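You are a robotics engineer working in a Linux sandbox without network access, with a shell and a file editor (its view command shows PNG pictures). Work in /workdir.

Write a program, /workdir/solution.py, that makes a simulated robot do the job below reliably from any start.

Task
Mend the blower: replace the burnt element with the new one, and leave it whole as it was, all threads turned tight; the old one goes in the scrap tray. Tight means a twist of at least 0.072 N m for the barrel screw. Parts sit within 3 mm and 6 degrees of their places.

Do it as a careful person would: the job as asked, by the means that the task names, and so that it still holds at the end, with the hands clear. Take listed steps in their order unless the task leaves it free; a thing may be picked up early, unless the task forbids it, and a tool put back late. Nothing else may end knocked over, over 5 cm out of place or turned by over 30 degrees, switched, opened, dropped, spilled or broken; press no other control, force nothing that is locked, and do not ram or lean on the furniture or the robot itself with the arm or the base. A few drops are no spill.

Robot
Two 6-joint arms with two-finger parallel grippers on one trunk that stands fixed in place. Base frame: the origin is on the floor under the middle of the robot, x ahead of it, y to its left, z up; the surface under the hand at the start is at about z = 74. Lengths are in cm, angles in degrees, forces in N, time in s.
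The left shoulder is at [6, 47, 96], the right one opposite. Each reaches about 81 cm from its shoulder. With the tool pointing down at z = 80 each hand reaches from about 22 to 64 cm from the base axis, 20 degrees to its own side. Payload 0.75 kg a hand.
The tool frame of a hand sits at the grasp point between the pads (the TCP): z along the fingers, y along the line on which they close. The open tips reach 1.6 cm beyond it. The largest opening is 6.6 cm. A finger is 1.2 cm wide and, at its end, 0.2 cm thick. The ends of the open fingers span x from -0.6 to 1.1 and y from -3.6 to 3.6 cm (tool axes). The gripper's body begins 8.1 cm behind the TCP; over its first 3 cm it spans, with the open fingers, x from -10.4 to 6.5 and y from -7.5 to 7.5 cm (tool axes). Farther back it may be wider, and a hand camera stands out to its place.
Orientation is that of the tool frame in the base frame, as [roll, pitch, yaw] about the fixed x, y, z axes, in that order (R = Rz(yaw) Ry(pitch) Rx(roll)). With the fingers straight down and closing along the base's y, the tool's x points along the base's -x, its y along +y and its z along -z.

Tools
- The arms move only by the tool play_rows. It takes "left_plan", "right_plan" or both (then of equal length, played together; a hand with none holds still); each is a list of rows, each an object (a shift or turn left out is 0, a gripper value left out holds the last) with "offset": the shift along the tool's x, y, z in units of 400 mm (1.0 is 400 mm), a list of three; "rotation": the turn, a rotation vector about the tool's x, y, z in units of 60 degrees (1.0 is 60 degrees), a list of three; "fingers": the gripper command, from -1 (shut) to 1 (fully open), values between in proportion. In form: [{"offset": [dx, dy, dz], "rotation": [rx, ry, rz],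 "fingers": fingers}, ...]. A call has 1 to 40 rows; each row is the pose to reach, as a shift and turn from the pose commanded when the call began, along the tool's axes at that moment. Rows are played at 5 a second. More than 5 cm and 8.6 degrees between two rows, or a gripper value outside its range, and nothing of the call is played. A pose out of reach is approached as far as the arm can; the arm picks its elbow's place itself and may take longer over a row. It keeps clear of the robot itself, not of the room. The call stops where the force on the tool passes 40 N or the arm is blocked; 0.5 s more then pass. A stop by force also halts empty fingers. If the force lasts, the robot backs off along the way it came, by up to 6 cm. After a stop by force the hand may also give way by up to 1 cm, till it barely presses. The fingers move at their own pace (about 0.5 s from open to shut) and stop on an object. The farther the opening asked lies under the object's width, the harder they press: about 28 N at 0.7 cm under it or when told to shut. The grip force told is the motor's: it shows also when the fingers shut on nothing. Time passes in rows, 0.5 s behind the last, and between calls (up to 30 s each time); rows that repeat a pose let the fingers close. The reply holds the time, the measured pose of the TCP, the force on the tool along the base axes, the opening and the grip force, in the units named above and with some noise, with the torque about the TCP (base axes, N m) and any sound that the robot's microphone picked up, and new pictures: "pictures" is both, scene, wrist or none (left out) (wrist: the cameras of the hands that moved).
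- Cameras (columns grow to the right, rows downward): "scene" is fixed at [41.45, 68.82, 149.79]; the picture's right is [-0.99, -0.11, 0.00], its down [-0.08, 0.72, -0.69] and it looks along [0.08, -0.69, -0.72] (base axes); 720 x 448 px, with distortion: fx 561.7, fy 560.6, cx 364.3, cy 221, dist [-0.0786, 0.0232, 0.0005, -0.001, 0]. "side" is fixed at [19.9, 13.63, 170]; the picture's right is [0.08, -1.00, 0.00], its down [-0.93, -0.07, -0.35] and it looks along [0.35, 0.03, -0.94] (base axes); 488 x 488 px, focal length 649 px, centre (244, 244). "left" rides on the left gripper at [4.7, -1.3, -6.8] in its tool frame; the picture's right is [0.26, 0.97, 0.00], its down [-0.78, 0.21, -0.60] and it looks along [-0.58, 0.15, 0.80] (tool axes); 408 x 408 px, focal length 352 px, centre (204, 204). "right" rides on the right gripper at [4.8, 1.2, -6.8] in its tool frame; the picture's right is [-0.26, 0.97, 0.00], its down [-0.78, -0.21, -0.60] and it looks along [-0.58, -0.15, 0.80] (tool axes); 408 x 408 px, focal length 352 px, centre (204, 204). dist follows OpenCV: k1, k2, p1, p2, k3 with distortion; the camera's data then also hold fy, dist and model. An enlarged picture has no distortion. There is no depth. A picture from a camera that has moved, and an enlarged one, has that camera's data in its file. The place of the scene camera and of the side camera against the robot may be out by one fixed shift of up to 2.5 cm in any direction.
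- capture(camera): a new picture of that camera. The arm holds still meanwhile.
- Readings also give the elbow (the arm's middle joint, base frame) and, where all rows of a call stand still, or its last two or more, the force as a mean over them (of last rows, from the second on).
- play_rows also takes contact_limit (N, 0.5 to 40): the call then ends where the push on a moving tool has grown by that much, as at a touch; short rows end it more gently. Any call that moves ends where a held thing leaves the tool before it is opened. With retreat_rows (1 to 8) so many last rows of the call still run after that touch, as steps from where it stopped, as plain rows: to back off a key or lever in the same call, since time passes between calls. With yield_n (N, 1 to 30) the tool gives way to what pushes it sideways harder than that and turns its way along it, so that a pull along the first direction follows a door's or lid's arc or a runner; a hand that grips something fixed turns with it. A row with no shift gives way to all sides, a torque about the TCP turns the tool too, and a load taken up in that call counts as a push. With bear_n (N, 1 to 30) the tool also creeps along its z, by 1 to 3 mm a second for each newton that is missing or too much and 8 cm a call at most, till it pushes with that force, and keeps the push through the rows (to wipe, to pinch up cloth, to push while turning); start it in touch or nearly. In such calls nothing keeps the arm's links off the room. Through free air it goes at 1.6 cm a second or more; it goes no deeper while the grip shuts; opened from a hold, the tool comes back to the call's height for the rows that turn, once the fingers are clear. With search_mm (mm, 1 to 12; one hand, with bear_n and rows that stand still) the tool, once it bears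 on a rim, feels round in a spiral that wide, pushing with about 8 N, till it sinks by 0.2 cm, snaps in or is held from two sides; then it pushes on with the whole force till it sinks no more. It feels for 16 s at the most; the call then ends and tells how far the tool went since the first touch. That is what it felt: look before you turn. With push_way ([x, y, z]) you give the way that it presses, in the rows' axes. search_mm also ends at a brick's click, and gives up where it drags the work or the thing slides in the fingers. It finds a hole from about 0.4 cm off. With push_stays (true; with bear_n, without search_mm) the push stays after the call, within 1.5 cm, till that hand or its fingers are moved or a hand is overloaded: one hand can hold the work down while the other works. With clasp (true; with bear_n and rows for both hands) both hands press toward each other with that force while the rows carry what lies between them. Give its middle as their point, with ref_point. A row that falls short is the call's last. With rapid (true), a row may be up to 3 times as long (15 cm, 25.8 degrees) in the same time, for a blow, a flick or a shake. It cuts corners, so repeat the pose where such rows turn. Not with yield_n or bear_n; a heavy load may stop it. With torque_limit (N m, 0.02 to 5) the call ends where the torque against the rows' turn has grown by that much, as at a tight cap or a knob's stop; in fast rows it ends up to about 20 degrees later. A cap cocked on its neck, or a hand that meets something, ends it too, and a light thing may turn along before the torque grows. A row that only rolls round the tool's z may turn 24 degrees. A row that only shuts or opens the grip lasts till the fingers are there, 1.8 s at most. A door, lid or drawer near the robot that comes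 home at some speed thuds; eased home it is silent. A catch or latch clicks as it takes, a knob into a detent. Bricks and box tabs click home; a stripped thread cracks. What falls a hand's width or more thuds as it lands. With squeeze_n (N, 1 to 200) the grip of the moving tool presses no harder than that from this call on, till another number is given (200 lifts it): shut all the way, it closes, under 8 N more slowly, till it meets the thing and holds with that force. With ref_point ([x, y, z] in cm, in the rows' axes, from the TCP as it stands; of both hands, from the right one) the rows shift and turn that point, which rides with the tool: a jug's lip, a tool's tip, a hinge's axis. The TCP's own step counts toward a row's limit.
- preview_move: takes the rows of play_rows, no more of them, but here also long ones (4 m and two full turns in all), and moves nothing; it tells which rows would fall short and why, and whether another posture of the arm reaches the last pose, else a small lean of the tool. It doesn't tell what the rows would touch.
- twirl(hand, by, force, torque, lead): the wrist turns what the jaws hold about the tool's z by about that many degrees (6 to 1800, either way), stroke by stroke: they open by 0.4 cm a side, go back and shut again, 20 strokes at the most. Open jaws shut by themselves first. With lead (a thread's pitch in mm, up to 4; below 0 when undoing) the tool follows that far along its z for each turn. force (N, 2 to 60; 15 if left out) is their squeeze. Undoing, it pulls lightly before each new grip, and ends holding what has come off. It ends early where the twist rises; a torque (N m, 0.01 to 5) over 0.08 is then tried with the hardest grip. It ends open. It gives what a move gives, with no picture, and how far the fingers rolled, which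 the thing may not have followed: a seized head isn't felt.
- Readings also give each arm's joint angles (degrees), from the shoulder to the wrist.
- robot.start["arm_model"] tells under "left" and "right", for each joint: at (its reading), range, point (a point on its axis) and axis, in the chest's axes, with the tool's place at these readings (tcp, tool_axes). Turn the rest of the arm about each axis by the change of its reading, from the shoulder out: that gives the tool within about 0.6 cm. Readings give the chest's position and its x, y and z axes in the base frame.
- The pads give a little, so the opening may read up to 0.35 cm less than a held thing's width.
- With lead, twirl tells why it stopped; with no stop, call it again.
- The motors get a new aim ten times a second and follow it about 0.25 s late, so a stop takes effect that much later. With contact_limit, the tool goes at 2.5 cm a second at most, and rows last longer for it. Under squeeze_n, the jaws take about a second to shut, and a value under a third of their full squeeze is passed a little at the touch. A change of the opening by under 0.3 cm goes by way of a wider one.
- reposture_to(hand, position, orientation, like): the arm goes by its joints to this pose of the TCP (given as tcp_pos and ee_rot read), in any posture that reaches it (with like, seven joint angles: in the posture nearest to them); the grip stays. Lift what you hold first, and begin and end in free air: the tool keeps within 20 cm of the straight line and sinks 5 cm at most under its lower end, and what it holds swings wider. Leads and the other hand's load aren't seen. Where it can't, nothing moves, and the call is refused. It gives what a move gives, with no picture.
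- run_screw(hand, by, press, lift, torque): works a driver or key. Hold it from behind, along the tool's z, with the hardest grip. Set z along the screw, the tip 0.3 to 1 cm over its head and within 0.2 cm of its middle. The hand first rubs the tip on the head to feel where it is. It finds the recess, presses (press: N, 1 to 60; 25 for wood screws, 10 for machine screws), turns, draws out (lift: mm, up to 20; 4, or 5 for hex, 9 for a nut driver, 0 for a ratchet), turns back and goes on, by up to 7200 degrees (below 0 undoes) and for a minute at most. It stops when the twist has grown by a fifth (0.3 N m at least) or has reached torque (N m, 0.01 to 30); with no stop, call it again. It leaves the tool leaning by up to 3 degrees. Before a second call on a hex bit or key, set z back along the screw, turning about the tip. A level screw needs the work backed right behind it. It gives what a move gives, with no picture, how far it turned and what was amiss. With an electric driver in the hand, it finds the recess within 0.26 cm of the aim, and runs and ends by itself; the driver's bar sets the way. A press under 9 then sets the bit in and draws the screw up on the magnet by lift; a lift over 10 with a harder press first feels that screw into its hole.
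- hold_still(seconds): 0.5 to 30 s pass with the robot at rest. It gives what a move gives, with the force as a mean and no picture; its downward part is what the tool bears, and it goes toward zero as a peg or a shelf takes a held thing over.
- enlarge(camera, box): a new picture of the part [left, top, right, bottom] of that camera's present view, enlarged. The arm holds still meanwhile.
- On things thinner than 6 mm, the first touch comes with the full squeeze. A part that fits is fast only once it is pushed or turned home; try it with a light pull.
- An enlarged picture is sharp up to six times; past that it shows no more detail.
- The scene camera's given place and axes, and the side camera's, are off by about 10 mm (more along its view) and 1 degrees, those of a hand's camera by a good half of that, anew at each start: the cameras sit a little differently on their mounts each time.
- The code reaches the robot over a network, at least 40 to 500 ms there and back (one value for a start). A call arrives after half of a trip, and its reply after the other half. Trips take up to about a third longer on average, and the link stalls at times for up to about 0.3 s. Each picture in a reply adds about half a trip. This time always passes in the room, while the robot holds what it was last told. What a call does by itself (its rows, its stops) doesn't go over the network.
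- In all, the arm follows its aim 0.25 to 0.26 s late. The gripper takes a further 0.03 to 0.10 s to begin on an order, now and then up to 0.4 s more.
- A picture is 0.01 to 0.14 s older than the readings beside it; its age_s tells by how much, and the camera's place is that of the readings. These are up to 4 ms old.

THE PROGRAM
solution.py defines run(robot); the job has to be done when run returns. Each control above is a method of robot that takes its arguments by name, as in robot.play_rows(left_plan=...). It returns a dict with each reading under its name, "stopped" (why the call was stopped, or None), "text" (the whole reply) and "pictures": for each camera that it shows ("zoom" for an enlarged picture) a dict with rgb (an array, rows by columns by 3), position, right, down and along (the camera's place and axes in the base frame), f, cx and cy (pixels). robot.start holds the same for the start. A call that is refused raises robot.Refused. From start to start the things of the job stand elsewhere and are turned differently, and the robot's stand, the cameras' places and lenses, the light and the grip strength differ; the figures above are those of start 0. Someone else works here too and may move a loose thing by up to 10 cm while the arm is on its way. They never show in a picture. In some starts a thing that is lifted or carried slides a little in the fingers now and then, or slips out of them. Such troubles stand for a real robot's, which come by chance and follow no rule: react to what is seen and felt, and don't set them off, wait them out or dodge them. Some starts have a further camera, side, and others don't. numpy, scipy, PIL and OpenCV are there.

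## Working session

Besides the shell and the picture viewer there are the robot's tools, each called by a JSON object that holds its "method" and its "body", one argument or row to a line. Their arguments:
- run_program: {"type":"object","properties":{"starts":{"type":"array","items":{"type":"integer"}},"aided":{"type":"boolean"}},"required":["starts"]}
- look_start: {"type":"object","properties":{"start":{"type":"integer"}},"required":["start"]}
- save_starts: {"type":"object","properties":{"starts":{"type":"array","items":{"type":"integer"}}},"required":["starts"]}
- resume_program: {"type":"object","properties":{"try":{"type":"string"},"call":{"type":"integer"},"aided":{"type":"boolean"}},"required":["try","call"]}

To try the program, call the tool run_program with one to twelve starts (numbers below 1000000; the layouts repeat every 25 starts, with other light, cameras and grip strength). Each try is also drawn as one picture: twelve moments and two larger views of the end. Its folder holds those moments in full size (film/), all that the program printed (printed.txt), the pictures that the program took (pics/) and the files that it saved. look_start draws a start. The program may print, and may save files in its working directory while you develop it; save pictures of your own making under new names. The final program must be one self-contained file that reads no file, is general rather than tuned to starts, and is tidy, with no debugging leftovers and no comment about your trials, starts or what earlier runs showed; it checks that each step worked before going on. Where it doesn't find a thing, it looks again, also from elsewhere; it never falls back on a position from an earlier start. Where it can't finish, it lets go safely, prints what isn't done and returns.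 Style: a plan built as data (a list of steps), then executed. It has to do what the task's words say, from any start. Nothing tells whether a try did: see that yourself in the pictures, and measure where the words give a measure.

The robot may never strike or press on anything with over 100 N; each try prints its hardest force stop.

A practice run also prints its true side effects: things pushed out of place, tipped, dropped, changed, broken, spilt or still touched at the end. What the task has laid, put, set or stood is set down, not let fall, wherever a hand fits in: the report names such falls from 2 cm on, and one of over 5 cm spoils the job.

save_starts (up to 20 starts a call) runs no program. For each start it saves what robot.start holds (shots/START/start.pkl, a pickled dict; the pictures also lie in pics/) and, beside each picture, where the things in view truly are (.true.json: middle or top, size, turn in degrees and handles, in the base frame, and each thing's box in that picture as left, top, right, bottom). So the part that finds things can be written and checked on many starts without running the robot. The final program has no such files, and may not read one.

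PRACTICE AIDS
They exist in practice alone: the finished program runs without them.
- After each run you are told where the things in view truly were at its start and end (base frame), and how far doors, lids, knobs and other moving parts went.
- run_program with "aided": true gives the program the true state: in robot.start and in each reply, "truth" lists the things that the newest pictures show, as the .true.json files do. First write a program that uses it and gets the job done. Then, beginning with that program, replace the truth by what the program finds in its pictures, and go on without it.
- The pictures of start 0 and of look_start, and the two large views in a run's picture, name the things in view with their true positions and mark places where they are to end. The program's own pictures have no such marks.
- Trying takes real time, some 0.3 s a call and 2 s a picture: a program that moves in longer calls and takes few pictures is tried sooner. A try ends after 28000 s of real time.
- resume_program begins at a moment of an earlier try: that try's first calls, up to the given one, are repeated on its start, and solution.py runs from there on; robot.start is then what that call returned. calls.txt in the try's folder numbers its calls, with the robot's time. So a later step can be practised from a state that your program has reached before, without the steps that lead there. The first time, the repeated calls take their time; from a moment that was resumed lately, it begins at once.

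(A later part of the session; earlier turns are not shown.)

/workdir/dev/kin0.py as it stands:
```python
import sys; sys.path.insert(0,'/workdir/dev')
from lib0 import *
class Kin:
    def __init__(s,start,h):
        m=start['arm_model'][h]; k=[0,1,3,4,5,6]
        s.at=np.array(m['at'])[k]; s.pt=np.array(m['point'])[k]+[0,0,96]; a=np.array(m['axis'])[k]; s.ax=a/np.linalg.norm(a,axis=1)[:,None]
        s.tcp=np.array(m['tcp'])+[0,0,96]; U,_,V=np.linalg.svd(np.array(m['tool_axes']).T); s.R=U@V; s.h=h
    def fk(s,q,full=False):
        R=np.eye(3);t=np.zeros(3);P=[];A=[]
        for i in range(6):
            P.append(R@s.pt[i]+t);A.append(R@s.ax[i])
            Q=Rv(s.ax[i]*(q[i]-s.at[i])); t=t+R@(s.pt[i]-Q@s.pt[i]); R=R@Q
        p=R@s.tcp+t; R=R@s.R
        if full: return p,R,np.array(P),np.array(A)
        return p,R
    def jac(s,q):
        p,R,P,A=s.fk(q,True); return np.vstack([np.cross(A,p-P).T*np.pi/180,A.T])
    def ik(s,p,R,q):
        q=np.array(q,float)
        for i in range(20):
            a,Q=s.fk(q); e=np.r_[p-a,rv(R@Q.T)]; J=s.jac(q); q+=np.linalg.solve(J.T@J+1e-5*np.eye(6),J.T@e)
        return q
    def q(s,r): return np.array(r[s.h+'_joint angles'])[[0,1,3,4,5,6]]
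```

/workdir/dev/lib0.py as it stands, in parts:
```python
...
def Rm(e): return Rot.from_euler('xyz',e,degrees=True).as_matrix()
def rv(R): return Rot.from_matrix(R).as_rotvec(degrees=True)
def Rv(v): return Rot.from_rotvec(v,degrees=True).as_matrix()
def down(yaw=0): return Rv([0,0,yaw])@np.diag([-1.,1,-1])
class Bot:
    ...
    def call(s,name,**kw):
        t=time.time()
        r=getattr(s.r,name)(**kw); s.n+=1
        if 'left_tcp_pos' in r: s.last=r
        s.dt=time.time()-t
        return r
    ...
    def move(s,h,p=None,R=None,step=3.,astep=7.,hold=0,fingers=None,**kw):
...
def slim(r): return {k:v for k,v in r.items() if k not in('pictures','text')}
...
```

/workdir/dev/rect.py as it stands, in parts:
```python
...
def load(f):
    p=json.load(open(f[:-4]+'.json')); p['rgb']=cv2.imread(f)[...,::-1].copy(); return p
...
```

```bash
cd /workdir; ls -d runs/*; cat > dev/fric.py <<'E'
import sys; sys.path.insert(0,'/workdir/dev')
from kin0 import *
import glob
for f in sorted(glob.glob('runs/*/fric.pkl')):
    L=pickle.load(open(f,'rb'))
    for h in ('left','right'):
        K=Kin(L[0][1],h); E=[];T=[]
        for qs,r in L[1:]:
            q=K.ik(np.array(r[h+'_tcp_pos']),Rm(r[h+'_ee_rot']),K.q(r))
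            p,R,P,A=K.fk(q,True); tau=np.cross(A,p-P)@np.array(r[h+'_wrist_force'])/100+A@r[h+'_moment']
            E.append(qs[h]-q);T.append(tau)
            if f.endswith('0/fric.pkl') and h=='left': print(qs[h],qs[h]-q,tau)
        E=np.array(E);T=np.array(T); print(f,h)
        for k in range(3):
          e=E[27*k:27*k+27];t=T[27*k:27*k+27]
          fit=[np.polyfit(e[:,j],t[:,j],1) for j in range(6)]
          print(' K',np.array([x[0] for x in fit]),'zero',np.array([-x[1]/x[0] for x in fit]),'res',np.array([np.std(e[:,j]-(t[:,j]-fit[j][1])/fit[j][0]) for j in range(6)]),'half',abs(e[1]-e[11])/2,'mid',(e[1]+e[11])/2)
E
python3 dev/fric.py
```

```text
runs/003_start0
runs/004_start6
runs/005_start0
runs/006_start0
runs/007_start0
runs/008_start0
runs/009_start0
runs/009_start1
runs/009_start2
runs/009_start3
[31.07 14.88 79.7   1.53 86.95 31.02] [-0.22  0.49  0.38  0.43 -0.35 -0.37] [ 0.28 -1.71 -1.53  0.05 -0.03  0.03]
[30.57 15.38 80.2   2.03 86.45 30.52] [-0.28  0.48  0.27  0.32 -0.2  -0.27] [-0.07 -1.45 -1.03 -0.05  0.21 -0.  ]
[30.77 15.18 80.    1.83 86.65 30.72] [-0.11  0.21  0.06  0.15 -0.05 -0.1 ] [ 0.12 -0.19  1.07  0.04  0.83 -0.01]
[30.97 14.98 79.8   1.63 86.85 30.92] [ 0.11 -0.01 -0.11 -0.01  0.01  0.11] [ 0.03  0.23  0.51  0.08  0.39 -0.02]
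[31.17 14.78 79.6   1.43 87.05 31.12] [ 0.32 -0.2  -0.21 -0.18 -0.04  0.32] [ 0.3   1.14  2.5   0.15  1.1  -0.03]
[31.37 14.58 79.4   1.23 87.25 31.32] [ 0.17 -0.35 -0.04  0.02 -0.15  0.04] [-0.15  1.58  2.61  0.01  0.91  0.  ]
[31.57 14.38 79.2   1.03 87.45 31.52] [ 0.38 -0.54 -0.05 -0.18 -0.16  0.25] [ 0.01  0.89  0.37  0.04 -0.08 -0.05]
[31.77 14.18 79.    0.83 87.65 31.72] [ 0.34 -0.78  0.06 -0.39 -0.22  0.21] [-0.11  1.75  1.91 -0.01  0.29 -0.02]
[31.97 13.98 78.8   0.63 87.85 31.92] [ 0.28 -0.9  -0.21 -0.24 -0.01  0.02] [-0.11  1.42 -0.08  0.03 -0.9  -0.  ]
[32.17 13.78 78.6   0.43 88.05 32.12] [ 0.12 -1.11 -0.19  0.01 -0.07  0.15] [-0.05  1.71  1.14  0.03 -0.3   0.02]
[32.57 13.38 78.2   0.03 88.45 32.52] [-0.04 -1.17 -0.13  0.22 -0.03 -0.04] [-0.09  2.08  0.93 -0.02 -0.63 -0.04]
[34.07 11.88 76.7  -1.47 89.95 34.02] [ 0.26 -1.13 -0.25 -0.28 -0.09  0.16] [-0.04  2.    0.94  0.07 -0.62 -0.  ]
[33.97 11.98 76.8  -1.37 89.85 33.92] [ 0.14 -0.99 -0.14 -0.12 -0.16  0.04] [ 0.62  1.66  0.66  0.4  -0.33  0.02]
[33.67 12.28 77.1  -1.07 89.55 33.62] [-0.12 -0.65  0.2   0.15 -0.04 -0.23] [ 0.27  0.66 -0.25  0.1  -0.68 -0.04]
[33.37 12.58 77.4  -0.77 89.25 33.32] [-0.26 -0.35  0.33  0.39 -0.25 -0.37] [ 0.   -0.79 -2.58 -0.13 -1.38 -0.01]
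[33.07 12.88 77.7  -0.47 88.95 33.02] [-0.31 -0.08  0.62  0.38 -0.42 -0.42] [-0.57 -1.16 -2.08 -0.31 -0.79  0.03]
[32.97 12.98 77.8  -0.37 88.85 32.92] [-0.31  0.08  0.39  0.46 -0.11 -0.43] [-0.41 -1.25 -1.77 -0.28 -0.48  0.01]
[32.87 13.08 77.9  -0.27 88.75 32.82] [-0.11  0.09  0.47  0.25 -0.37 -0.22] [ 0.26 -0.31  0.77  0.07  0.61  0.01]
[32.77 13.18 78.   -0.17 88.65 32.72] [-0.21  0.19  0.55  0.35 -0.46 -0.32] [ 0.55 -0.9  -0.4   0.21  0.26  0.02]
[32.77 13.18 78.   -0.17 88.65 32.72] [-0.2   0.2   0.49  0.35 -0.41 -0.31] [ 0.26 -0.86 -0.21  0.07  0.35  0.04]
[32.77 13.18 78.   -0.17 88.65 32.72] [-0.17  0.14  0.54  0.29 -0.48 -0.28] [ 0.21 -0.64 -0.04 -0.01  0.38 -0.04]
[33.91 12.82 77.97  1.01 88.18 32.67] [ 0.03 -0.22  0.44  0.39 -0.55 -0.06] [-0.08 -0.45 -0.36 -0.1   0.18  0.  ]
[31.15 14.14 78.32 -0.48 89.32 31.93] [-0.11  0.27  0.49 -0.1   0.13 -0.19] [ 0.07 -1.07 -0.92  0.11 -0.34  0.  ]
[32.43 12.28 77.91 -0.86 87.74 33.27] [ 0.03 -1.54  0.26 -0.11 -0.74 -0.11] [-0.11  2.35  1.15  0.01 -0.21 -0.02]
[31.91 13.34 79.65  1.41 89.13 32.65] [-0.36 -0.37  0.64  0.23  0.05 -0.55] [ 0.05 -1.13 -2.32 -0.04 -1.28 -0.01]
[31.9  12.36 79.61  0.07 87.3  32.89] [-0.25 -0.99  0.35 -0.15 -0.24 -0.1 ] [-0.05 -0.31 -3.69  0.04 -2.45 -0.01]
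[33.4  13.72 79.46 -1.36 88.54 32.4 ] [ 0.15  0.3   0.28  0.03 -0.04 -0.15] [-0.04 -0.93 -0.05  0.08  0.25  0.02]
[ 39.87  35.48  42.07   1.53 100.98  42.83] [  0.95   5.22 -12.14   0.54   4.79   1.55] [ 0.02  0.76 -1.92 -0.05 -2.09  0.03]
[ 39.37  34.98  41.57   2.03 101.48  43.33] [  1.06   5.35 -12.52   0.36   5.14   1.67] [ 0.24  2.06  0.65  0.02 -0.74 -0.02]
[ 39.57  35.18  41.77   1.83 101.28  43.13] [  1.27   5.59 -12.25   0.2    5.33   1.48] [-0.04 -0.73 -4.45  0.04 -3.75 -0.02]
[ 39.77  35.38  41.97   1.63 101.08  42.93] [  1.35   5.84 -12.07   0.22   5.03   1.6 ] [-0.45  0.83  0.59 -0.12 -0.03 -0.02]
[ 39.97  35.58  42.17   1.43 100.88  42.73] [  1.39   6.17 -12.19   0.29   5.19   1.47] [-0.67 -1.16 -3.31 -0.17 -2.34 -0.01]
[ 40.17  35.78  42.37   1.23 100.68  42.53] [  1.39   6.22 -11.9    0.09   5.04   1.27] [-0.3   0.03 -1.18 -0.09 -1.15  0.06]
[ 40.37  35.98  42.57   1.03 100.48  42.33] [  1.36   6.5  -11.83   0.11   4.83   1.16] [-0.05  0.01  0.24  0.03  0.24  0.03]
[ 40.57  36.18  42.77   0.83 100.28  42.13] [  1.18   6.66 -11.58   0.53   4.88   1.06] [-0.1  -1.4  -1.2   0.02 -0.23 -0.01]
[ 40.77  36.38  42.97   0.63 100.08  41.93] [  1.25   6.93 -12.03   0.33   5.26   1.03] [-0.6  -1.59 -1.65 -0.2  -0.48  0.  ]
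[40.97 36.58 43.17  0.43 99.88 41.73] [  1.22   6.78 -12.06   0.31   5.08   1.11] [0.44 0.72 2.8  0.22 2.1  0.01]
[41.37 36.98 43.57  0.03 99.48 41.33] [  1.2    6.94 -12.08   0.48   5.39   1.24] [-0.24 -0.12  1.21  0.02  1.09 -0.01]
[42.87 38.48 45.07 -1.47 97.98 39.83] [  1.24   6.3  -11.36   0.3    4.97   0.91] [-0.16 -0.39  1.06  0.04  1.17  0.  ]
[42.77 38.38 44.97 -1.37 98.08 39.93] [  1.07   6.19 -11.55   0.5    4.96   1.05] [-0.24  0.4   1.89  0.02  1.37  0.02]
[42.47 38.08 44.67 -1.07 98.38 40.23] [  0.78   5.94 -12.17   0.64   5.66   1.14] [ 0.41 -1.35 -3.45  0.04 -2.32  0.01]
[42.17 37.78 44.37 -0.77 98.68 40.53] [  0.85   5.57 -12.4    0.7    5.5    1.42] [ 0.21  1.34  0.49 -0.01 -0.48 -0.03]
[41.87 37.48 44.07 -0.47 98.98 40.83] [  0.91   5.29 -12.59   0.49   5.55   1.27] [-0.06  2.01  0.9  -0.   -0.46 -0.05]
[41.77 37.38 43.97 -0.37 99.08 40.93] [  0.78   5.26 -12.69   0.66   5.65   1.35] [ 0.12  2.3   1.1   0.1  -0.43 -0.03]
[41.67 37.28 43.87 -0.27 99.18 41.03] [  0.83   5.12 -12.3    0.55   5.22   1.4 ] [ 0.2   2.16  0.99 -0.05 -0.46 -0.05]
[41.57 37.18 43.77 -0.17 99.28 41.13] [  0.76   5.1  -12.27   0.65   5.1    1.43] [ 0.04  2.88  1.58 -0.05 -0.31 -0.  ]
[41.57 37.18 43.77 -0.17 99.28 41.13] [  0.74   5.14 -12.25   0.71   5.11   1.41] [ 0.03  2.12  1.01 -0.01 -0.41 -0.  ]
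[41.57 37.18 43.77 -0.17 99.28 41.13] [  0.77   5.18 -12.19   0.63   5.09   1.43] [ 0.12  1.98  0.52  0.01 -0.77  0.02]
[41.65 36.26 44.59  0.06 99.52 42.09] [  0.96   5.19 -11.76   0.58   5.25   1.48] [ 0.25 -0.74 -4.26 -0.04 -3.67 -0.03]
[40.32 37.94 44.12  0.89 98.56 42.24] [  0.9    6.79 -12.19   0.7    5.33   1.56] [-0.13 -1.16 -1.08 -0.11 -0.21 -0.01]
[ 40.45  35.72  44.64   1.12 100.61  41.25] [  1.12   4.93 -11.91   0.62   5.18   1.45] [ 0.12  1.4  -0.83 -0.03 -1.77 -0.02]
[ 40.7   35.5   44.01   0.69 100.49  40.68] [  1.29   5.3  -12.25   0.32   5.24   1.09] [-0.    0.08 -2.94  0.09 -2.73  0.02]
[40.52 37.39 44.49  1.42 98.43 41.28] [  0.96   6.97 -12.08   0.56   5.18   1.52] [ 0.53 -1.46 -0.58  0.19  0.45  0.  ]
[ 42.56  36.75  43.84  -1.4  100.    42.59] [  1.08   6.3  -12.49   0.3    5.23   1.37] [-0.31  1.5   1.86 -0.03  0.89 -0.04]
[  3.09  16.02 114.7    1.5   47.83   3.04] [ 3.51  1.48 -2.65 -0.13  0.87  3.93] [ 0.29  0.61  2.85 -0.01  1.76 -0.05]
[  3.59  16.52 114.2    2.    47.33   3.54] [ 3.53  1.4  -2.74 -0.03  1.05  3.94] [ 0.1   0.54  2.67 -0.15  1.56 -0.1 ]
[  3.39  16.32 114.4    1.8   47.53   3.34] [ 3.3   1.17 -2.52 -0.23  1.26  3.7 ] [ 0.27  0.    0.53  0.03  0.44 -0.01]
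[  3.19  16.12 114.6    1.6   47.73   3.14] [ 3.36  0.97 -2.32 -0.44  1.06  3.76] [0.01 0.58 1.28 0.16 0.35 0.1 ]
[  2.99  15.92 114.8    1.4   47.93   2.94] [ 3.46  0.76 -2.12 -0.65  1.25  3.97] [ 0.01 -0.49 -2.16  0.13 -1.25  0.05]
[  2.79  15.72 115.     1.2   48.13   2.74] [ 3.49  0.54 -2.02 -0.18  1.37  4.03] [ 0.13 -0.04 -2.    0.17 -1.24  0.06]
[  2.59  15.52 115.2    1.    48.33   2.54] [ 3.31  0.42 -2.23 -0.38  1.6   3.85] [-0.18  0.51 -1.69  0.01 -1.38  0.04]
[  2.39  15.32 115.4    0.8   48.53   2.34] [ 3.45  0.16 -1.99 -0.57  1.41  3.88] [ 0.12  0.52 -1.88  0.18 -1.58  0.08]
[  2.19  15.12 115.6    0.6   48.73   2.14] [ 3.51  0.19 -2.07 -0.77  1.66  3.94] [ 0.21  0.45 -2.62  0.23 -1.85  0.08]
[  1.99  14.92 115.8    0.4   48.93   1.94] [ 3.51  0.09 -1.98 -0.14  1.48  3.87] [-0.41  0.19 -2.8  -0.07 -1.74  0.06]
[  1.59  14.52 116.2    0.    49.33   1.54] [ 3.65  0.1  -2.1  -0.52  1.69  4.01] [ 0.03  0.51 -2.65  0.17 -1.88  0.07]
[  0.09  13.02 117.7   -1.5   50.83   0.04] [ 3.87  0.24 -1.85 -0.25  1.48  4.15] [ 0.17  0.5  -2.57  0.12 -2.03  0.02]
[  0.19  13.12 117.6   -1.4   50.73   0.14] [ 3.84  0.36 -1.97 -0.02  1.28  3.95] [ 0.01  0.36 -1.69  0.07 -1.42  0.03]
[  0.49  13.42 117.3   -1.1   50.43   0.44] [ 3.9   0.66 -2.25 -0.13  1.04  4.27] [-0.04  0.52  0.57 -0.13  0.32 -0.04]
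[  0.79  13.72 117.    -0.8   50.13   0.74] [ 3.83  0.86 -2.26 -0.28  0.82  4.09] [-0.01  0.23  1.38  0.06  0.99  0.04]
[  1.09  14.02 116.7   -0.5   49.83   1.04] [ 3.95  1.21 -2.5  -0.28  0.8   4.31] [ 0.01  0.66  2.47 -0.08  1.45 -0.05]
[  1.19  14.12 116.6   -0.4   49.73   1.14] [ 4.01  1.2  -2.3  -0.2   0.71  4.38] [ 0.01  0.47  2.49 -0.11  1.42 -0.09]
[  1.29  14.22 116.5   -0.3   49.63   1.24] [ 3.91  1.27 -2.38 -0.11  0.71  4.38] [-0.05  0.09  2.33 -0.12  1.44 -0.06]
[  1.39  14.32 116.4   -0.2   49.53   1.34] [ 3.84  1.24 -2.31 -0.32  1.17  4.22] [ 0.07 -0.34  0.55  0.02  0.66  0.  ]
[  1.39  14.32 116.4   -0.2   49.53   1.34] [ 3.83  1.22 -2.29 -0.19  1.17  4.13] [ 0.01 -0.25  0.96  0.06  0.81  0.01]
[  1.39  14.32 116.4   -0.2   49.53   1.34] [ 3.83  1.21 -2.27 -0.19  1.16  4.13] [-0.45 -0.4   0.65 -0.1   0.68  0.06]
[  0.82  15.33 115.33   1.    48.02   2.52] [ 3.49  1.29 -2.49 -0.39  0.91  4.38] [ 0.11  0.25  2.29 -0.06  1.45 -0.05]
[  0.58  14.15 115.65   0.58  48.36   1.23] [ 3.66  0.02 -2.05 -0.84  1.2   4.32] [ 0.06  1.51 -0.66  0.15 -1.22  0.08]
[  0.1   13.81 115.96  -1.18  49.73   1.18] [ 3.69  0.04 -1.78 -0.66  1.41  4.26] [-0.09  0.61 -2.17  0.07 -1.83  0.06]
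[  2.26  14.98 115.99   1.1   49.72   2.47] [ 3.8   1.24 -1.86 -0.09  1.05  3.94] [-0.08 -0.94 -0.82 -0.08 -0.27 -0.02]
[  1.11  14.65 115.29   1.49  48.56   0.81] [ 3.47  0.88 -2.45 -0.44  0.86  3.92] [ 0.23  1.32  2.72  0.    1.34 -0.03]
[  0.31  13.79 116.99   0.6   48.21   1.17] [ 3.62  0.05 -1.69 -0.64  0.85  4.26] [-0.01  0.37 -2.9   0.11 -1.71  0.04]
runs/009_start0/fric.pkl left
 K [ 0.06 -1.88 -3.38 -0.24 -0.43 -0.04] zero [-0.74 -0.25  0.17  0.2  -0.61 -0.23] res [4.25 0.36 0.34 0.49 1.75 0.52] half [0.27 0.81 0.26 0.3  0.05 0.21] mid [-0.01 -0.33  0.01  0.02 -0.14 -0.06]
 K [-0.77 -1.37 -0.69  0.04 -1.43 -0.04] zero [  1.03   6.22 -12.65   0.58   4.74   1.2 ] res [0.31 0.72 2.81 2.15 0.98 0.56] half [0.09 0.48 0.58 0.03 0.08 0.38] mid [  1.15   5.83 -11.94   0.33   5.05   1.29]
 K [-0.2  -0.38 -6.69 -0.33 -3.81 -0.09] zero [ 3.75  1.56 -2.22 -0.24  1.11  4.22] res [0.82 1.23 0.16 0.25 0.21 0.56] half [0.17 0.58 0.44 0.11 0.22 0.11] mid [ 3.7   0.82 -2.29 -0.14  1.26  4.04]
runs/009_start0/fric.pkl right
 K [-0.57 -2.05 -2.01 -0.15 -1.13  0.07] zero [ 0.13  0.16 -0.19 -0.28 -0.09  0.31] res [0.44 0.27 0.56 0.84 0.56 0.35] half [0.34 0.68 0.37 0.23 0.01 0.27] mid [ 0.04 -0.07 -0.11 -0.2   0.05  0.13]
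 K [-0.62 -1.7  -1.1  -0.24 -1.78 -0.06] zero [-0.04  1.44 -4.18 -0.28  0.83  0.18] res [0.45 0.66 1.5  0.53 0.7  0.46] half [0.19 0.38 0.96 0.26 0.39 0.16] mid [-0.09  1.32 -3.12 -0.3   1.16 -0.11]
 K [-0.06  0.17 -7.44 -0.4  -4.32 -0.11] zero [ 0.71 -0.59 -1.3  -0.57  0.21  0.24] res [2.9  2.02 0.13 0.33 0.15 0.65] half [0.12 0.37 0.16 0.34 0.31 0.1 ] mid [-0.25  1.21 -1.33 -0.42  0.14  0.23]
runs/009_start1/fric.pkl left
 K [-0.64 -1.67 -3.66 -0.13  1.37 -0.02] zero [ 0.03 -0.31  0.04  0.52  0.03 -0.46] res [0.32 0.41 0.27 0.68 0.54 0.93] half [0.09 0.75 0.26 0.06 0.07 0.18] mid [-0.15 -0.32 -0.05  0.25 -0.01 -0.26]
 K [-0.24 -0.13 -0.6  -0.23 -2.75 -0.  ] zero [  0.82  11.82 -24.36   0.5   10.09   2.45] res [1.02 7.56 3.82 0.41 0.72 5.26] half [0.1  0.6  0.22 0.24 0.1  0.75] mid [  1.19  11.77 -23.17   0.57  10.45   1.49]
 K [-0.29 -0.03 -5.25 -0.32 -4.46 -0.2 ] zero [ 4.17 13.97 -2.57 -0.01  0.8   4.42] res [ 0.58 15.05  0.24  0.33  0.18  0.27] half [0.03 0.75 0.67 0.04 0.24 0.27] mid [ 4.29  1.16 -2.43  0.13  0.81  4.41]
runs/009_start1/fric.pkl right
 K [-0.47 -2.3  -3.92 -0.25  0.98  0.08] zero [ 0.11  0.08 -0.23 -0.3   0.4   0.23] res [0.46 0.33 0.25 0.51 0.65 0.27] half [0.21 0.75 0.39 0.26 0.12 0.13] mid [ 0.11 -0.03 -0.34 -0.38  0.28  0.35]
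 K [ 0.23  0.34  0.86 -0.4  -4.12  0.  ] zero [-0.19  3.01 -7.63 -0.32  3.59  0.4 ] res [1.19 5.34 3.29 0.25 0.63 4.96] half [0.03 0.58 0.27 0.07 0.07 0.27] mid [-0.09  3.52 -7.62 -0.34  3.5   0.18]
 K [-0.01 -0.2  -5.95 -0.46 -4.94 -0.06] zero [ 6.13  2.98 -1.45 -0.6   0.36  0.29] res [22.74  2.21  0.17  0.21  0.13  1.16] half [0.22 0.51 0.39 0.2  0.41 0.15] mid [ 0.02  1.17 -1.53 -0.6   0.47  0.48]
runs/009_start2/fric.pkl left
 K [-0.53 -2.18 -2.32 -0.06 -0.34  0.02] zero [ 0.16 -0.35 -0.04 -0.08 -1.12  0.35] res [0.32 0.26 0.47 1.59 2.2  0.78] half [0.2  0.72 0.41 0.21 0.07 0.08] mid [ 0.02 -0.41  0.06 -0.15 -0.01 -0.07]
 K [-0.75 -1.31  1.84 -0.07 -3.64  0.  ] zero [  1.11  10.62 -20.89   0.32   9.5    0.31] res [0.33 1.01 1.3  1.46 0.49 6.02] half [0.01 0.45 0.64 0.19 0.17 0.62] mid [  1.14  10.83 -21.37  -0.04   9.97   1.24]
 K [-0.32 -0.13 -5.46 -0.46 -5.43 -0.02] zero [ 3.51  3.13 -2.63 -0.63  1.02  3.7 ] res [0.66 3.31 0.22 0.28 0.14 2.61] half [0.09 0.71 0.64 0.15 0.18 0.2 ] mid [ 3.6   0.9  -2.61 -0.46  1.04  4.01]
runs/009_start2/fric.pkl right
 K [-0.28 -2.07 -3.87 -0.08  0.6   0.02] zero [ 0.07  0.21 -0.26 -0.43  0.6   0.24] res [0.69 0.28 0.2  1.3  0.93 1.14] half [0.12 0.85 0.17 0.1  0.19 0.05] mid [ 0.08 -0.03 -0.13 -0.28 -0.05  0.24]
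 K [-0.5  -0.87  0.82 -0.23 -1.77 -0.03] zero [ -0.04  14.48 -29.17  -0.38  14.32  -0.03] res [0.51 1.77 2.8  0.41 1.23 0.63] half [0.1  0.25 2.08 0.32 0.95 0.67] mid [ -0.04  14.66 -30.42  -0.31  14.82  -0.01]
 K [-0.26  0.07 -6.81 -0.33 -4.35 -0.08] zero [-0.22 -3.46 -1.41 -0.66  0.46  0.17] res [0.65 5.49 0.14 0.32 0.18 0.63] half [0.03 0.5  0.26 0.36 0.41 0.1 ] mid [-0.12  0.99 -1.29 -0.43  0.39  0.06]
runs/009_start3/fric.pkl left
 K [-0.35 -1.67 -2.08 -0.11  1.24 -0.03] zero [ 0.07 -0.29  0.16 -0.25 -0.08  0.11] res [0.66 0.38 0.57 1.13 0.53 0.57] half [0.31 0.87 0.13 0.21 0.05 0.19] mid [ 0.11 -0.53  0.02 -0.26 -0.13  0.13]
 K [-0.17 -0.53  0.46 -0.19 -1.16 -0.02] zero [  0.98  17.29 -32.97   0.02  15.29   1.83] res [1.55 2.46 5.37 0.52 1.84 1.34] half [0.03 0.24 1.35 0.19 0.6  0.72] mid [  1.11  16.51 -33.21  -0.01  15.78   1.32]
 K [-0.4  -0.5  -5.48 -0.41 -2.17 -0.08] zero [ 3.82  1.53 -2.58 -0.54  1.03  4.48] res [0.57 0.97 0.24 0.34 0.5  0.75] half [0.1  0.69 0.32 0.12 0.4  0.33] mid [ 3.75  0.69 -2.58 -0.61  1.41  4.22]
runs/009_start3/fric.pkl right
 K [-0.6  -1.88 -3.38  0.04  0.03  0.02] zero [-0.08  0.31 -0.32  1.05  5.55 -0.19] res [ 0.28  0.39  0.36  2.19 26.51  1.22] half [0.2  0.8  0.15 0.16 0.21 0.01] mid [ 0.01  0.12 -0.37  0.03  0.16 -0.07]
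 K [-0.98 -0.17  0.43 -0.09 -1.08 -0.03] zero [  0.11  13.84 -25.9   -0.02  12.84  -0.01] res [0.27 9.41 6.46 1.14 2.66 0.66] half [0.11 0.5  2.94 0.23 1.44 0.66] mid [ -0.05  13.49 -27.48  -0.2   13.87   0.09]
 K [-0.66 -0.15 -5.66 -0.27 -3.82 -0.01] zero [ 0.05  3.41 -1.34 -0.32  0.79  0.6 ] res [0.25 2.26 0.17 0.35 0.24 3.35] half [0.14 0.58 0.37 0.15 0.25 0.01] mid [ 0.01  0.92 -1.34 -0.45  0.79  0.27]
```

```bash
cd /workdir; cat > solution.py <<'E'
import sys,os; sys.path.insert(0,'/workdir/dev')
from kin0 import *
def run(robot):
    b=Bot(robot); h='left'; K=Kin(robot.start,h); L=[]
    rng=np.random.default_rng(1)
    def qrows(Q,tag):
        p0,R0=b.cmd[h]; rows=[]
        for q in Q:
            p,R=K.fk(q); rows.append(dict(offset=list(R0.T@(p-p0)/40),rotation=list(rv(R0.T@R)/60)))
        b.cmd[h]=(p,R)
        r=b.call('play_rows',left_plan=rows); L.append((tag,Q[-1],slim(r)))
    L.append((None,None,slim(robot.start)))
    b.move(h,[42,34,104],down(0)); b.move(h,[42,34,95],down(0))
    q0=K.ik(*b.cmd[h],K.q(b.last))
    qrows([q0-2],'a'); qrows([q0],'a')
    for i in range(24): qrows([q0+.05*(i+1)],'creep')
    q0=q0+1.2
    for i in range(8): qrows([q0+.3*(i+1)],'step.3')
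    for i in range(8): qrows([q0+2.4-.6*(i+1)+.6*(1-k/4) for k in range(1,5)],'ramp.6')
    for n,A in ((16,1.2),(30,1.2),(30,.8)):
      for i in range(8):
        q=q0+rng.uniform(-1,1,6)
        qrows([q+A*(1-k/n)*(-1)**k*np.array([.6,1.3,.7,.6,.5,.6]) for k in range(n+1)],f'dither{n},{A}')
    for n,A in ((18,1.0),):
      for i in range(8):
        q=q0+rng.uniform(-1,1,6)
        qrows([q+A*(1-k/n)*(-1)**k*np.array([.6,1.3,.7,.6,.5,.6]) for k in range(n+1) for _ in (0,1)],f'slow{n},{A}')
    pickle.dump(L,open('fric.pkl','wb'))
E
cat > dev/fric.py <<'E'
import sys; sys.path.insert(0,'/workdir/dev')
from kin0 import *
for f in sys.argv[1:]:
    L=pickle.load(open(f,'rb')); h='left'
    K=Kin(L[0][2],h)
    for tag,qc,r in L[1:]:
        q=K.ik(np.array(r[h+'_tcp_pos']),Rm(r[h+'_ee_rot']),K.q(r)); p,R=K.fk(qc)
        print(tag,qc-q,'  ',p-r[h+'_tcp_pos'],rv(R@Rm(r[h+'_ee_rot']).T),r[h+'_wrist_force'],r[h+'_moment'])
E
```

```text
(no output)
```

{"method": "run_program", "body": {
  "starts": [0],
  "aided": true
}}

```text
start 0: the program crashed; ended at 39 s after 45 calls; force stops 0; side effects: none; picture: runs/010_start0/film.png
truly, at the start (base frame, cm): steel barrel middle [45.5, 24.0, 88.1], turned -90.0 degrees; heat guard middle [45.5, 24.0, 87.3], turned -90.0 degrees; new element middle [54.9, 2.4, 76.1], turned -71.0 degrees; nozzle middle [45.5, 24.0, 93.5], turned -90.0 degrees; scrap tray top [51.0, -6.0, 75.3], turned -90.0 degrees; cross screwdriver middle [34.0, 0.0, 76.4], turned 90.0 degrees; hand blower middle [49.2, 24.0, 79.8], turned -90.0 degrees; blower kit board middle [44.0, 24.0, 74.9], turned -90.0 degrees; scrap tray middle [51.0, -6.0, 76.3], turned -90.0 degrees
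truly, at the end (base frame, cm): steel barrel middle [45.5, 24.0, 88.1], turned -90.0 degrees; heat guard middle [45.5, 24.0, 87.3], turned -90.0 degrees; new element middle [54.9, 2.4, 76.1], turned -71.0 degrees; nozzle middle [45.5, 24.0, 93.5], turned -90.0 degrees; scrap tray top [51.0, -6.0, 75.3], turned -90.0 degrees; hand blower middle [49.2, 24.0, 79.8], turned -90.0 degrees; blower kit board middle [44.0, 24.0, 74.9], turned -90.0 degrees; cross screwdriver middle [34.0, 0.0, 76.4], turned 90.0 degrees; scrap tray middle [51.0, -6.0, 76.3], turned -90.0 degrees; blower leaflet middle [80.6, 15.7, 87.3], turned -108.0 degrees
Traceback (most recent call last):
  File "solution.py", line 23, in run
    qrows([q+A*(1-k/n)*(-1)**k*np.array([.6,1.3,.7,.6,.5,.6]) for k in range(n+1)],f'dither{n},{A}')
    ~~~~~^^^^^^^^^^^^^^^^^^^^^^^^^^^^^^^^^^^^^^^^^^^^^^^^^^^^^^^^^^^^^^^^^^^^^^^^^^^^^^^^^^^^^^^^^^^
  File "solution.py", line 11, in qrows
    r=b.call('play_rows',left_plan=rows); L.append((tag,Q[-1],slim(r)))
  File "/workdir/dev/lib0.py", line 15, in call
    r=getattr(s.r,name)(**kw); s.n+=1
Refused: row 1 steps farther than a row can; nothing moved
```

```bash
cd /workdir; python3 dev/fric.py $(ls -d runs/* | tail -1)/fric.pkl
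```

```text
Traceback (most recent call last):
  File "/workdir/dev/fric.py", line 4, in <module>
    L=pickle.load(open(f,'rb')); h='left'
                  ~~~~^^^^^^^^
FileNotFoundError: [Errno 2] No such file or directory: 'runs/010_start0/fric.pkl'
```

```bash
cd /workdir; sed -i 's/for i in range(8): qrows(\[q0+2.4-.6\*(i+1)+.6\*(1-k\/4) for k in range(1,5)\],.ramp.6.)/for i in range(4): qrows([q0+2.4-.6*(i+1)+.6*(1-k\/4) for k in range(1,5)],"ramp.6")/; s/rng.uniform(-1,1,6)/rng.uniform(-.6,.6,6)/' solution.py; grep -n ramp solution.py
```

```text
19:    for i in range(4): qrows([q0+2.4-.6*(i+1)+.6*(1-k/4) for k in range(1,5)],"ramp.6")
```

{"method": "run_program", "body": {
  "starts": [0],
  "aided": true
}}

```text
start 0: the program ran to its end; ended at 239 s after 72 calls; force stops 0; side effects: none; picture: runs/011_start0/film.png
truly, at the start (base frame, cm): steel barrel middle [45.5, 24.0, 88.1], turned -90.0 degrees; heat guard middle [45.5, 24.0, 87.3], turned -90.0 degrees; new element middle [54.9, 2.4, 76.1], turned -71.0 degrees; nozzle middle [45.5, 24.0, 93.5], turned -90.0 degrees; scrap tray top [51.0, -6.0, 75.3], turned -90.0 degrees; cross screwdriver middle [34.0, 0.0, 76.4], turned 90.0 degrees; hand blower middle [49.2, 24.0, 79.8], turned -90.0 degrees; blower kit board middle [44.0, 24.0, 74.9], turned -90.0 degrees; scrap tray middle [51.0, -6.0, 76.3], turned -90.0 degrees
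truly, at the end (base frame, cm): steel barrel middle [45.5, 24.0, 88.1], turned -90.0 degrees; heat guard middle [45.5, 24.0, 87.3], turned -90.0 degrees; new element middle [54.9, 2.4, 76.1], turned -71.0 degrees; nozzle middle [45.5, 24.0, 93.5], turned -90.0 degrees; scrap tray top [51.0, -6.0, 75.3], turned -90.0 degrees; hand blower middle [49.2, 24.0, 79.8], turned -90.0 degrees; blower kit board middle [44.0, 24.0, 74.9], turned -90.0 degrees; cross screwdriver middle [34.0, 0.0, 76.4], turned 90.0 degrees; scrap tray middle [51.0, -6.0, 76.3], turned -90.0 degrees; blower leaflet middle [80.6, 15.7, 87.3], turned -108.0 degrees
```

```bash
cd /workdir; python3 dev/fric.py $(ls -d runs/* | tail -1)/fric.pkl
```

```text
a [-0.28 -0.95 -0.4  -0.19 -0.37 -0.48]    [0.37 0.15 0.89] [-0.31 -1.69 -0.26] [1.6, -1.1, -4.3] [0.0, 0.27, 0.04]
a [-0.06  0.12  0.74 -0.17  0.16  0.  ]    [-0.38  0.24 -0.45] [0.5 0.9 0. ] [0.1, -0.4, 3.6] [-0.01, -0.31, -0.01]
creep [-0.07  0.13  0.5  -0.13  0.22 -0.11]    [-0.29  0.2  -0.34] [ 0.41  0.76 -0.08] [1.0, -0.4, 3.1] [-0.03, -0.02, 0.02]
creep [-0.09  0.12  0.55 -0.05  0.1  -0.14]    [-0.28  0.19 -0.36] [ 0.31  0.71 -0.07] [-1.1, 0.5, 1.6] [-0.13, -0.27, 0.01]
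creep [-0.07  0.2   0.5  -0.    0.22 -0.12]    [-0.31  0.17 -0.38] [ 0.32  0.87 -0.05] [2.1, 0.6, 3.0] [-0.1, -0.17, -0.01]
creep [-0.03  0.2   0.51  0.07  0.15 -0.08]    [-0.31  0.1  -0.38] [ 0.23  0.83 -0.03] [0.3, 0.1, 1.2] [-0.14, -0.24, 0.01]
creep [ 0.02  0.24  0.47  0.09  0.21 -0.03]    [-0.31  0.07 -0.39] [ 0.24  0.89 -0.02] [2.5, -0.7, 3.3] [-0.03, -0.1, -0.01]
creep [ 0.02  0.28  0.43  0.16  0.13 -0.03]    [-0.28  0.03 -0.4 ] [ 0.14  0.84 -0.  ] [0.0, 0.3, 2.5] [-0.09, -0.24, -0.04]
creep [ 0.04  0.35  0.39  0.21  0.25 -0.01]    [-0.31  0.01 -0.42] [0.15 1.   0.02] [1.9, -0.5, 1.9] [-0.07, -0.15, -0.03]
creep [ 0.09  0.45  0.15 -0.08  0.24  0.05]    [-0.17  0.03 -0.37] [ 0.36  0.76 -0.07] [-0.2, 1.3, 2.3] [-0.16, -0.27, 0.01]
creep [0.07 0.48 0.18 0.03 0.19 0.01]    [-0.18  0.01 -0.41] [ 0.27  0.81 -0.05] [-0.3, 0.8, 2.0] [-0.11, -0.27, 0.0]
creep [0.09 0.5  0.23 0.04 0.18 0.04]    [-0.21 -0.   -0.44] [ 0.28  0.87 -0.04] [0.1, 0.5, 0.8] [-0.11, -0.3, 0.0]
creep [0.13 0.51 0.11 0.12 0.22 0.07]    [-0.18 -0.06 -0.39] [ 0.19  0.83 -0.02] [-1.9, 2.1, 1.6] [-0.08, -0.14, 0.0]
creep [0.09 0.38 0.16 0.15 0.14 0.04]    [-0.17 -0.05 -0.33] [0.1  0.68 0.  ] [-3.3, 1.6, 0.8] [-0.07, -0.09, 0.01]
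creep [ 0.12  0.26  0.19 -0.11  0.17  0.07]    [-0.17  0.02 -0.26] [ 0.31  0.54 -0.09] [-1.2, 1.4, 2.3] [0.04, -0.14, 0.0]
creep [ 0.19  0.29  0.21 -0.09  0.18  0.15]    [-0.2  -0.02 -0.29] [ 0.32  0.6  -0.07] [3.0, -0.5, 2.8] [0.14, 0.1, -0.01]
creep [0.11 0.14 0.21 0.   0.03 0.06]    [-0.14 -0.02 -0.19] [ 0.13  0.35 -0.05] [-3.6, 2.2, 0.1] [-0.1, -0.29, 0.01]
creep [ 0.09  0.15  0.3   0.01 -0.01  0.06]    [-0.17 -0.   -0.24] [ 0.15  0.41 -0.03] [-1.6, 0.8, 0.5] [-0.1, -0.3, 0.0]
creep [0.09 0.21 0.32 0.06 0.06 0.06]    [-0.21 -0.   -0.28] [ 0.16  0.57 -0.02] [1.0, -0.2, 1.7] [-0.02, -0.04, -0.02]
creep [ 0.13  0.25  0.33 -0.23  0.17  0.01]    [-0.23  0.08 -0.32] [ 0.47  0.63 -0.21] [1.6, -0.5, 2.2] [0.04, -0.14, -0.02]
creep [ 0.21  0.3   0.17 -0.26  0.24  0.11]    [-0.2   0.02 -0.27] [ 0.48  0.58 -0.2 ] [2.1, -0.5, 2.5] [0.08, -0.04, 0.0]
creep [ 0.27  0.31  0.27 -0.18  0.06  0.16]    [-0.21 -0.04 -0.33] [ 0.39  0.54 -0.18] [-0.2, 0.4, 1.1] [-0.1, -0.31, -0.01]
creep [ 0.16  0.36  0.23 -0.14  0.2   0.06]    [-0.22  0.02 -0.34] [ 0.41  0.7  -0.16] [0.1, -0.4, 2.0] [-0.06, -0.2, 0.0]
creep [ 0.21  0.38  0.24 -0.07  0.1   0.1 ]    [-0.21 -0.04 -0.36] [ 0.32  0.65 -0.14] [1.9, -0.5, 2.6] [-0.04, -0.06, 0.0]
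creep [ 0.07  0.4   0.14 -0.01  0.11 -0.14]    [-0.14  0.01 -0.32] [ 0.23  0.61 -0.21] [-1.4, 1.2, 1.4] [-0.09, -0.29, -0.04]
creep [ 0.11  0.46  0.16  0.04  0.19 -0.1 ]    [-0.19 -0.02 -0.37] [ 0.25  0.77 -0.2 ] [-1.5, 1.8, 1.9] [-0.08, -0.25, -0.03]
step.3 [ 0.1   0.54  0.07  0.11  0.32 -0.02]    [-0.2  -0.03 -0.37] [ 0.24  0.9  -0.09] [0.3, -0.3, 1.6] [-0.01, -0.29, -0.05]
step.3 [ 0.31  0.51  0.23 -0.2   0.24  0.19]    [-0.27 -0.04 -0.43] [ 0.54  0.85 -0.21] [1.2, 0.0, 2.6] [-0.03, -0.18, 0.0]
step.3 [0.11 0.38 0.31 0.01 0.04 0.04]    [-0.22  0.01 -0.38] [ 0.26  0.68 -0.06] [0.3, 0.3, 2.0] [0.0, -0.13, -0.02]
step.3 [0.13 0.49 0.26 0.1  0.2  0.15]    [-0.27 -0.01 -0.41] [0.29 0.91 0.05] [0.0, 0.5, 2.0] [-0.06, -0.29, -0.03]
step.3 [ 0.19  0.21  0.43 -0.05 -0.03  0.39]    [-0.27  0.   -0.32] [0.34 0.55 0.17] [-1.3, 0.7, 1.8] [-0.03, -0.29, -0.03]
step.3 [ 0.25  0.48  0.25 -0.01  0.22  0.05]    [-0.3  -0.04 -0.39] [ 0.38  0.88 -0.21] [0.9, -0.6, 2.2] [0.0, -0.25, -0.05]
step.3 [ 0.33  0.44  0.33 -0.09  0.15  0.09]    [-0.32 -0.05 -0.4 ] [ 0.45  0.81 -0.29] [0.4, -0.2, 2.6] [-0.04, -0.31, -0.03]
step.3 [ 0.19  0.61  0.16 -0.02  0.26  0.06]    [-0.26 -0.01 -0.42] [ 0.43  0.94 -0.15] [-0.2, -0.1, 2.5] [-0.01, -0.27, 0.0]
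ramp.6 [-0.3  -0.14 -0.34  0.02 -0.23 -0.5 ]    [0.33 0.05 0.22] [-0.38 -0.64 -0.18] [-2.2, 0.8, -1.6] [0.07, 0.31, 0.03]
ramp.6 [-0.26 -0.69 -0.31 -0.04 -0.4  -0.49]    [0.4  0.03 0.55] [-0.57 -1.3  -0.23] [-1.0, 0.4, -2.7] [0.06, 0.31, 0.0]
ramp.6 [-0.32 -1.01 -0.2  -0.08 -0.33 -0.2 ]    [0.36 0.11 0.72] [-0.53 -1.47  0.11] [0.5, -0.2, -5.5] [-0.06, 0.04, 0.02]
ramp.6 [-0.15 -0.85 -0.27 -0.13 -0.38 -0.16]    [0.35 0.02 0.66] [-0.43 -1.44 -0.05] [1.1, -1.0, -4.7] [-0.03, 0.06, 0.04]
dither16,1.2 [-0.02 -0.26  0.15  0.04 -0.18 -0.24]    [-0.01  0.    0.1 ] [-0.15 -0.26 -0.21] [4.6, -1.9, 1.7] [0.08, 0.16, -0.01]
dither16,1.2 [-0.01 -0.09 -0.16  0.03 -0.08 -0.22]    [ 0.11 -0.04  0.13] [-0.16 -0.29 -0.19] [-3.6, 0.9, -2.4] [-0.01, -0.19, 0.0]
dither16,1.2 [ 0.04 -0.22 -0.2   0.06  0.01 -0.28]    [ 0.09 -0.08  0.24] [-0.22 -0.36 -0.3 ] [-4.5, 1.7, -3.8] [-0.06, -0.28, -0.03]
dither16,1.2 [-0.05 -0.55  0.11  0.09 -0.06 -0.2 ]    [-0.01  0.01  0.31] [-0.27 -0.44 -0.11] [6.0, -2.2, -0.2] [0.06, 0.27, -0.01]
dither16,1.2 [ 0.04 -0.35 -0.06 -0.01  0.07  0.1 ]    [ 0.01 -0.03  0.25] [-0.11 -0.31  0.06] [0.7, 0.0, -1.6] [0.02, -0.01, 0.02]
dither16,1.2 [-0.05 -0.25  0.01 -0.03  0.05 -0.24]    [0.   0.04 0.16] [-0.06 -0.19 -0.2 ] [-0.8, 1.1, -1.8] [-0.1, -0.27, 0.04]
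dither16,1.2 [-0.06 -0.35 -0.02 -0.04 -0.02 -0.01]    [0.05 0.04 0.23] [-0.1  -0.38  0.04] [5.3, -1.4, -0.5] [0.03, 0.3, 0.02]
dither16,1.2 [ 0.1  -0.27 -0.17 -0.06 -0.19 -0.05]    [ 0.14 -0.1   0.25] [-0.18 -0.61 -0.17] [1.4, -0.6, -1.8] [0.0, -0.05, 0.02]
dither30,1.2 [ 0.14 -0.35  0.06 -0.1  -0.   -0.09]    [-0.04 -0.05  0.2 ] [-0.02 -0.3  -0.27] [-0.2, 0.1, -0.7] [0.0, -0.17, -0.04]
dither30,1.2 [ 0.03 -0.16  0.09 -0.01 -0.19 -0.08]    [ 0.01 -0.02  0.05] [-0.09 -0.24 -0.11] [0.4, 0.3, 0.4] [-0.06, 0.13, 0.01]
dither30,1.2 [ 0.01 -0.42  0.2  -0.04 -0.15 -0.08]    [-0.03  0.03  0.17] [-0.1  -0.36 -0.09] [2.3, -1.5, -0.2] [-0.09, -0.07, 0.04]
dither30,1.2 [ 0.01 -0.28  0.1   0.04 -0.2  -0.17]    [ 0.02 -0.02  0.13] [-0.18 -0.35 -0.16] [1.7, -0.1, -0.7] [-0.01, -0.01, 0.01]
dither30,1.2 [-0.08 -0.32  0.02  0.15 -0.22 -0.25]    [ 0.08 -0.02  0.19] [-0.33 -0.43 -0.11] [-0.8, 1.0, -2.2] [-0.05, -0.18, -0.04]
dither30,1.2 [-0.05 -0.34  0.02 -0.01 -0.12 -0.03]    [0.06 0.01 0.21] [-0.16 -0.42  0.02] [-2.6, 1.3, -2.5] [-0.03, -0.26, -0.04]
dither30,1.2 [-0.01 -0.15 -0.13 -0.06 -0.16 -0.11]    [ 0.13 -0.02  0.15] [-0.11 -0.43 -0.12] [-5.6, 2.8, -1.4] [-0.08, -0.11, 0.01]
dither30,1.2 [-0.07 -0.39 -0.   -0.08 -0.09 -0.25]    [0.07 0.05 0.25] [-0.12 -0.48 -0.2 ] [2.3, -0.4, -1.7] [-0.08, -0.19, -0.01]
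dither30,0.8 [ 0.02 -0.12  0.02  0.   -0.18 -0.18]    [ 0.05 -0.03  0.06] [-0.11 -0.26 -0.2 ] [1.5, -1.1, 0.0] [0.07, 0.11, -0.03]
dither30,0.8 [ 0.03 -0.17  0.08  0.03 -0.09 -0.11]    [-0.02 -0.02  0.07] [-0.1  -0.15 -0.13] [1.6, -0.2, 0.3] [0.02, 0.08, -0.01]
dither30,0.8 [-0.04 -0.53 -0.07 -0.1   0.06  0.07]    [0.06 0.04 0.38] [-0.11 -0.54  0.07] [1.0, 0.2, -2.8] [-0.13, -0.27, -0.01]
dither30,0.8 [ 0.09 -0.37  0.   -0.04 -0.3  -0.1 ]    [ 0.09 -0.08  0.23] [-0.21 -0.64 -0.2 ] [-2.3, 0.8, -0.6] [0.08, 0.04, -0.02]
dither30,0.8 [-0.06 -0.09 -0.05 -0.17  0.07 -0.19]    [0.04 0.09 0.08] [ 0.11 -0.11 -0.19] [-0.6, 1.0, -0.1] [-0.04, 0.05, 0.0]
dither30,0.8 [-0.04 -0.22 -0.03 -0.05 -0.27 -0.22]    [0.12 0.   0.15] [-0.14 -0.5  -0.2 ] [-2.7, 1.2, -1.3] [0.04, -0.1, -0.05]
dither30,0.8 [-0.11 -0.08 -0.   -0.06  0.   -0.02]    [0.04 0.08 0.05] [ 0.02 -0.09  0.07] [3.6, -1.8, 0.4] [-0.06, 0.03, 0.01]
dither30,0.8 [-0.01 -0.27 -0.16 -0.31  0.08 -0.07]    [0.1  0.07 0.25] [ 0.13 -0.44 -0.17] [1.9, -0.2, -1.8] [-0.02, -0.28, 0.02]
slow18,1.0 [-0.05 -0.23 -0.07  0.03 -0.15 -0.26]    [ 0.1  -0.01  0.18] [-0.21 -0.41 -0.19] [-1.8, -0.4, -1.3] [0.0, -0.06, -0.01]
slow18,1.0 [-0.11 -0.07 -0.11  0.02  0.01 -0.05]    [0.08 0.04 0.1 ] [-0.09 -0.15  0.07] [-0.4, -0.2, 0.0] [-0.02, 0.07, 0.03]
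slow18,1.0 [-0.15 -0.36 -0.03  0.08 -0.11 -0.38]    [0.09 0.04 0.25] [-0.27 -0.44 -0.2 ] [0.3, 0.0, -2.4] [-0.11, -0.26, 0.03]
slow18,1.0 [-0.14 -0.27  0.02  0.03 -0.08 -0.11]    [0.06 0.06 0.17] [-0.16 -0.3   0.04] [-0.4, -0.1, -1.0] [-0.13, -0.17, 0.02]
slow18,1.0 [-0.14 -0.17 -0.12 -0.01 -0.03 -0.13]    [0.12 0.06 0.16] [-0.12 -0.3   0.02] [-3.7, 1.0, -1.2] [-0.05, -0.22, -0.04]
slow18,1.0 [-0.11 -0.35  0.1  -0.24  0.07 -0.14]    [-0.01  0.17  0.18] [ 0.14 -0.24 -0.12] [3.3, -1.8, 0.1] [-0.1, -0.01, 0.03]
slow18,1.0 [ 0.06 -0.26 -0.04 -0.01 -0.13  0.  ]    [ 0.06 -0.06  0.18] [-0.14 -0.4  -0.06] [-0.2, 0.0, 0.4] [0.03, 0.16, 0.0]
slow18,1.0 [ 0.   -0.33 -0.03  0.08 -0.13 -0.19]    [ 0.06 -0.05  0.22] [-0.26 -0.43 -0.16] [-1.9, 1.1, -1.2] [0.0, -0.04, 0.03]
```

```bash
cd /workdir; cat > solution.py <<'E'
import sys,os; sys.path.insert(0,'/workdir/dev')
from kin0 import *
def run(robot):
    b=Bot(robot); D={'left':[],'right':[]}
    b.move('left',b.cmd['left'][0]*[1,1,0]+[0,0,110]); b.move('right',b.cmd['right'][0]*[1,1,0]+[0,0,110])
    b.move('left',[42,42,102],Rv([0,0,0])@down(0)); b.move('right',[45,-30,100],down(0))
    for h in D:
      for f in (1,.6,.2,-.2,-.6,-1):
        b.move(h,fingers=f,hold=3); r=b.call('capture',camera=h); D[h].append((slim(b.last),r['pictures'][h]))
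      b.move(h,fingers=1,hold=3)
    pickle.dump(D,open('fingers.pkl','wb'))
E
cp solution.py dev/exp_fingers.py
```

```text
(no output)
```

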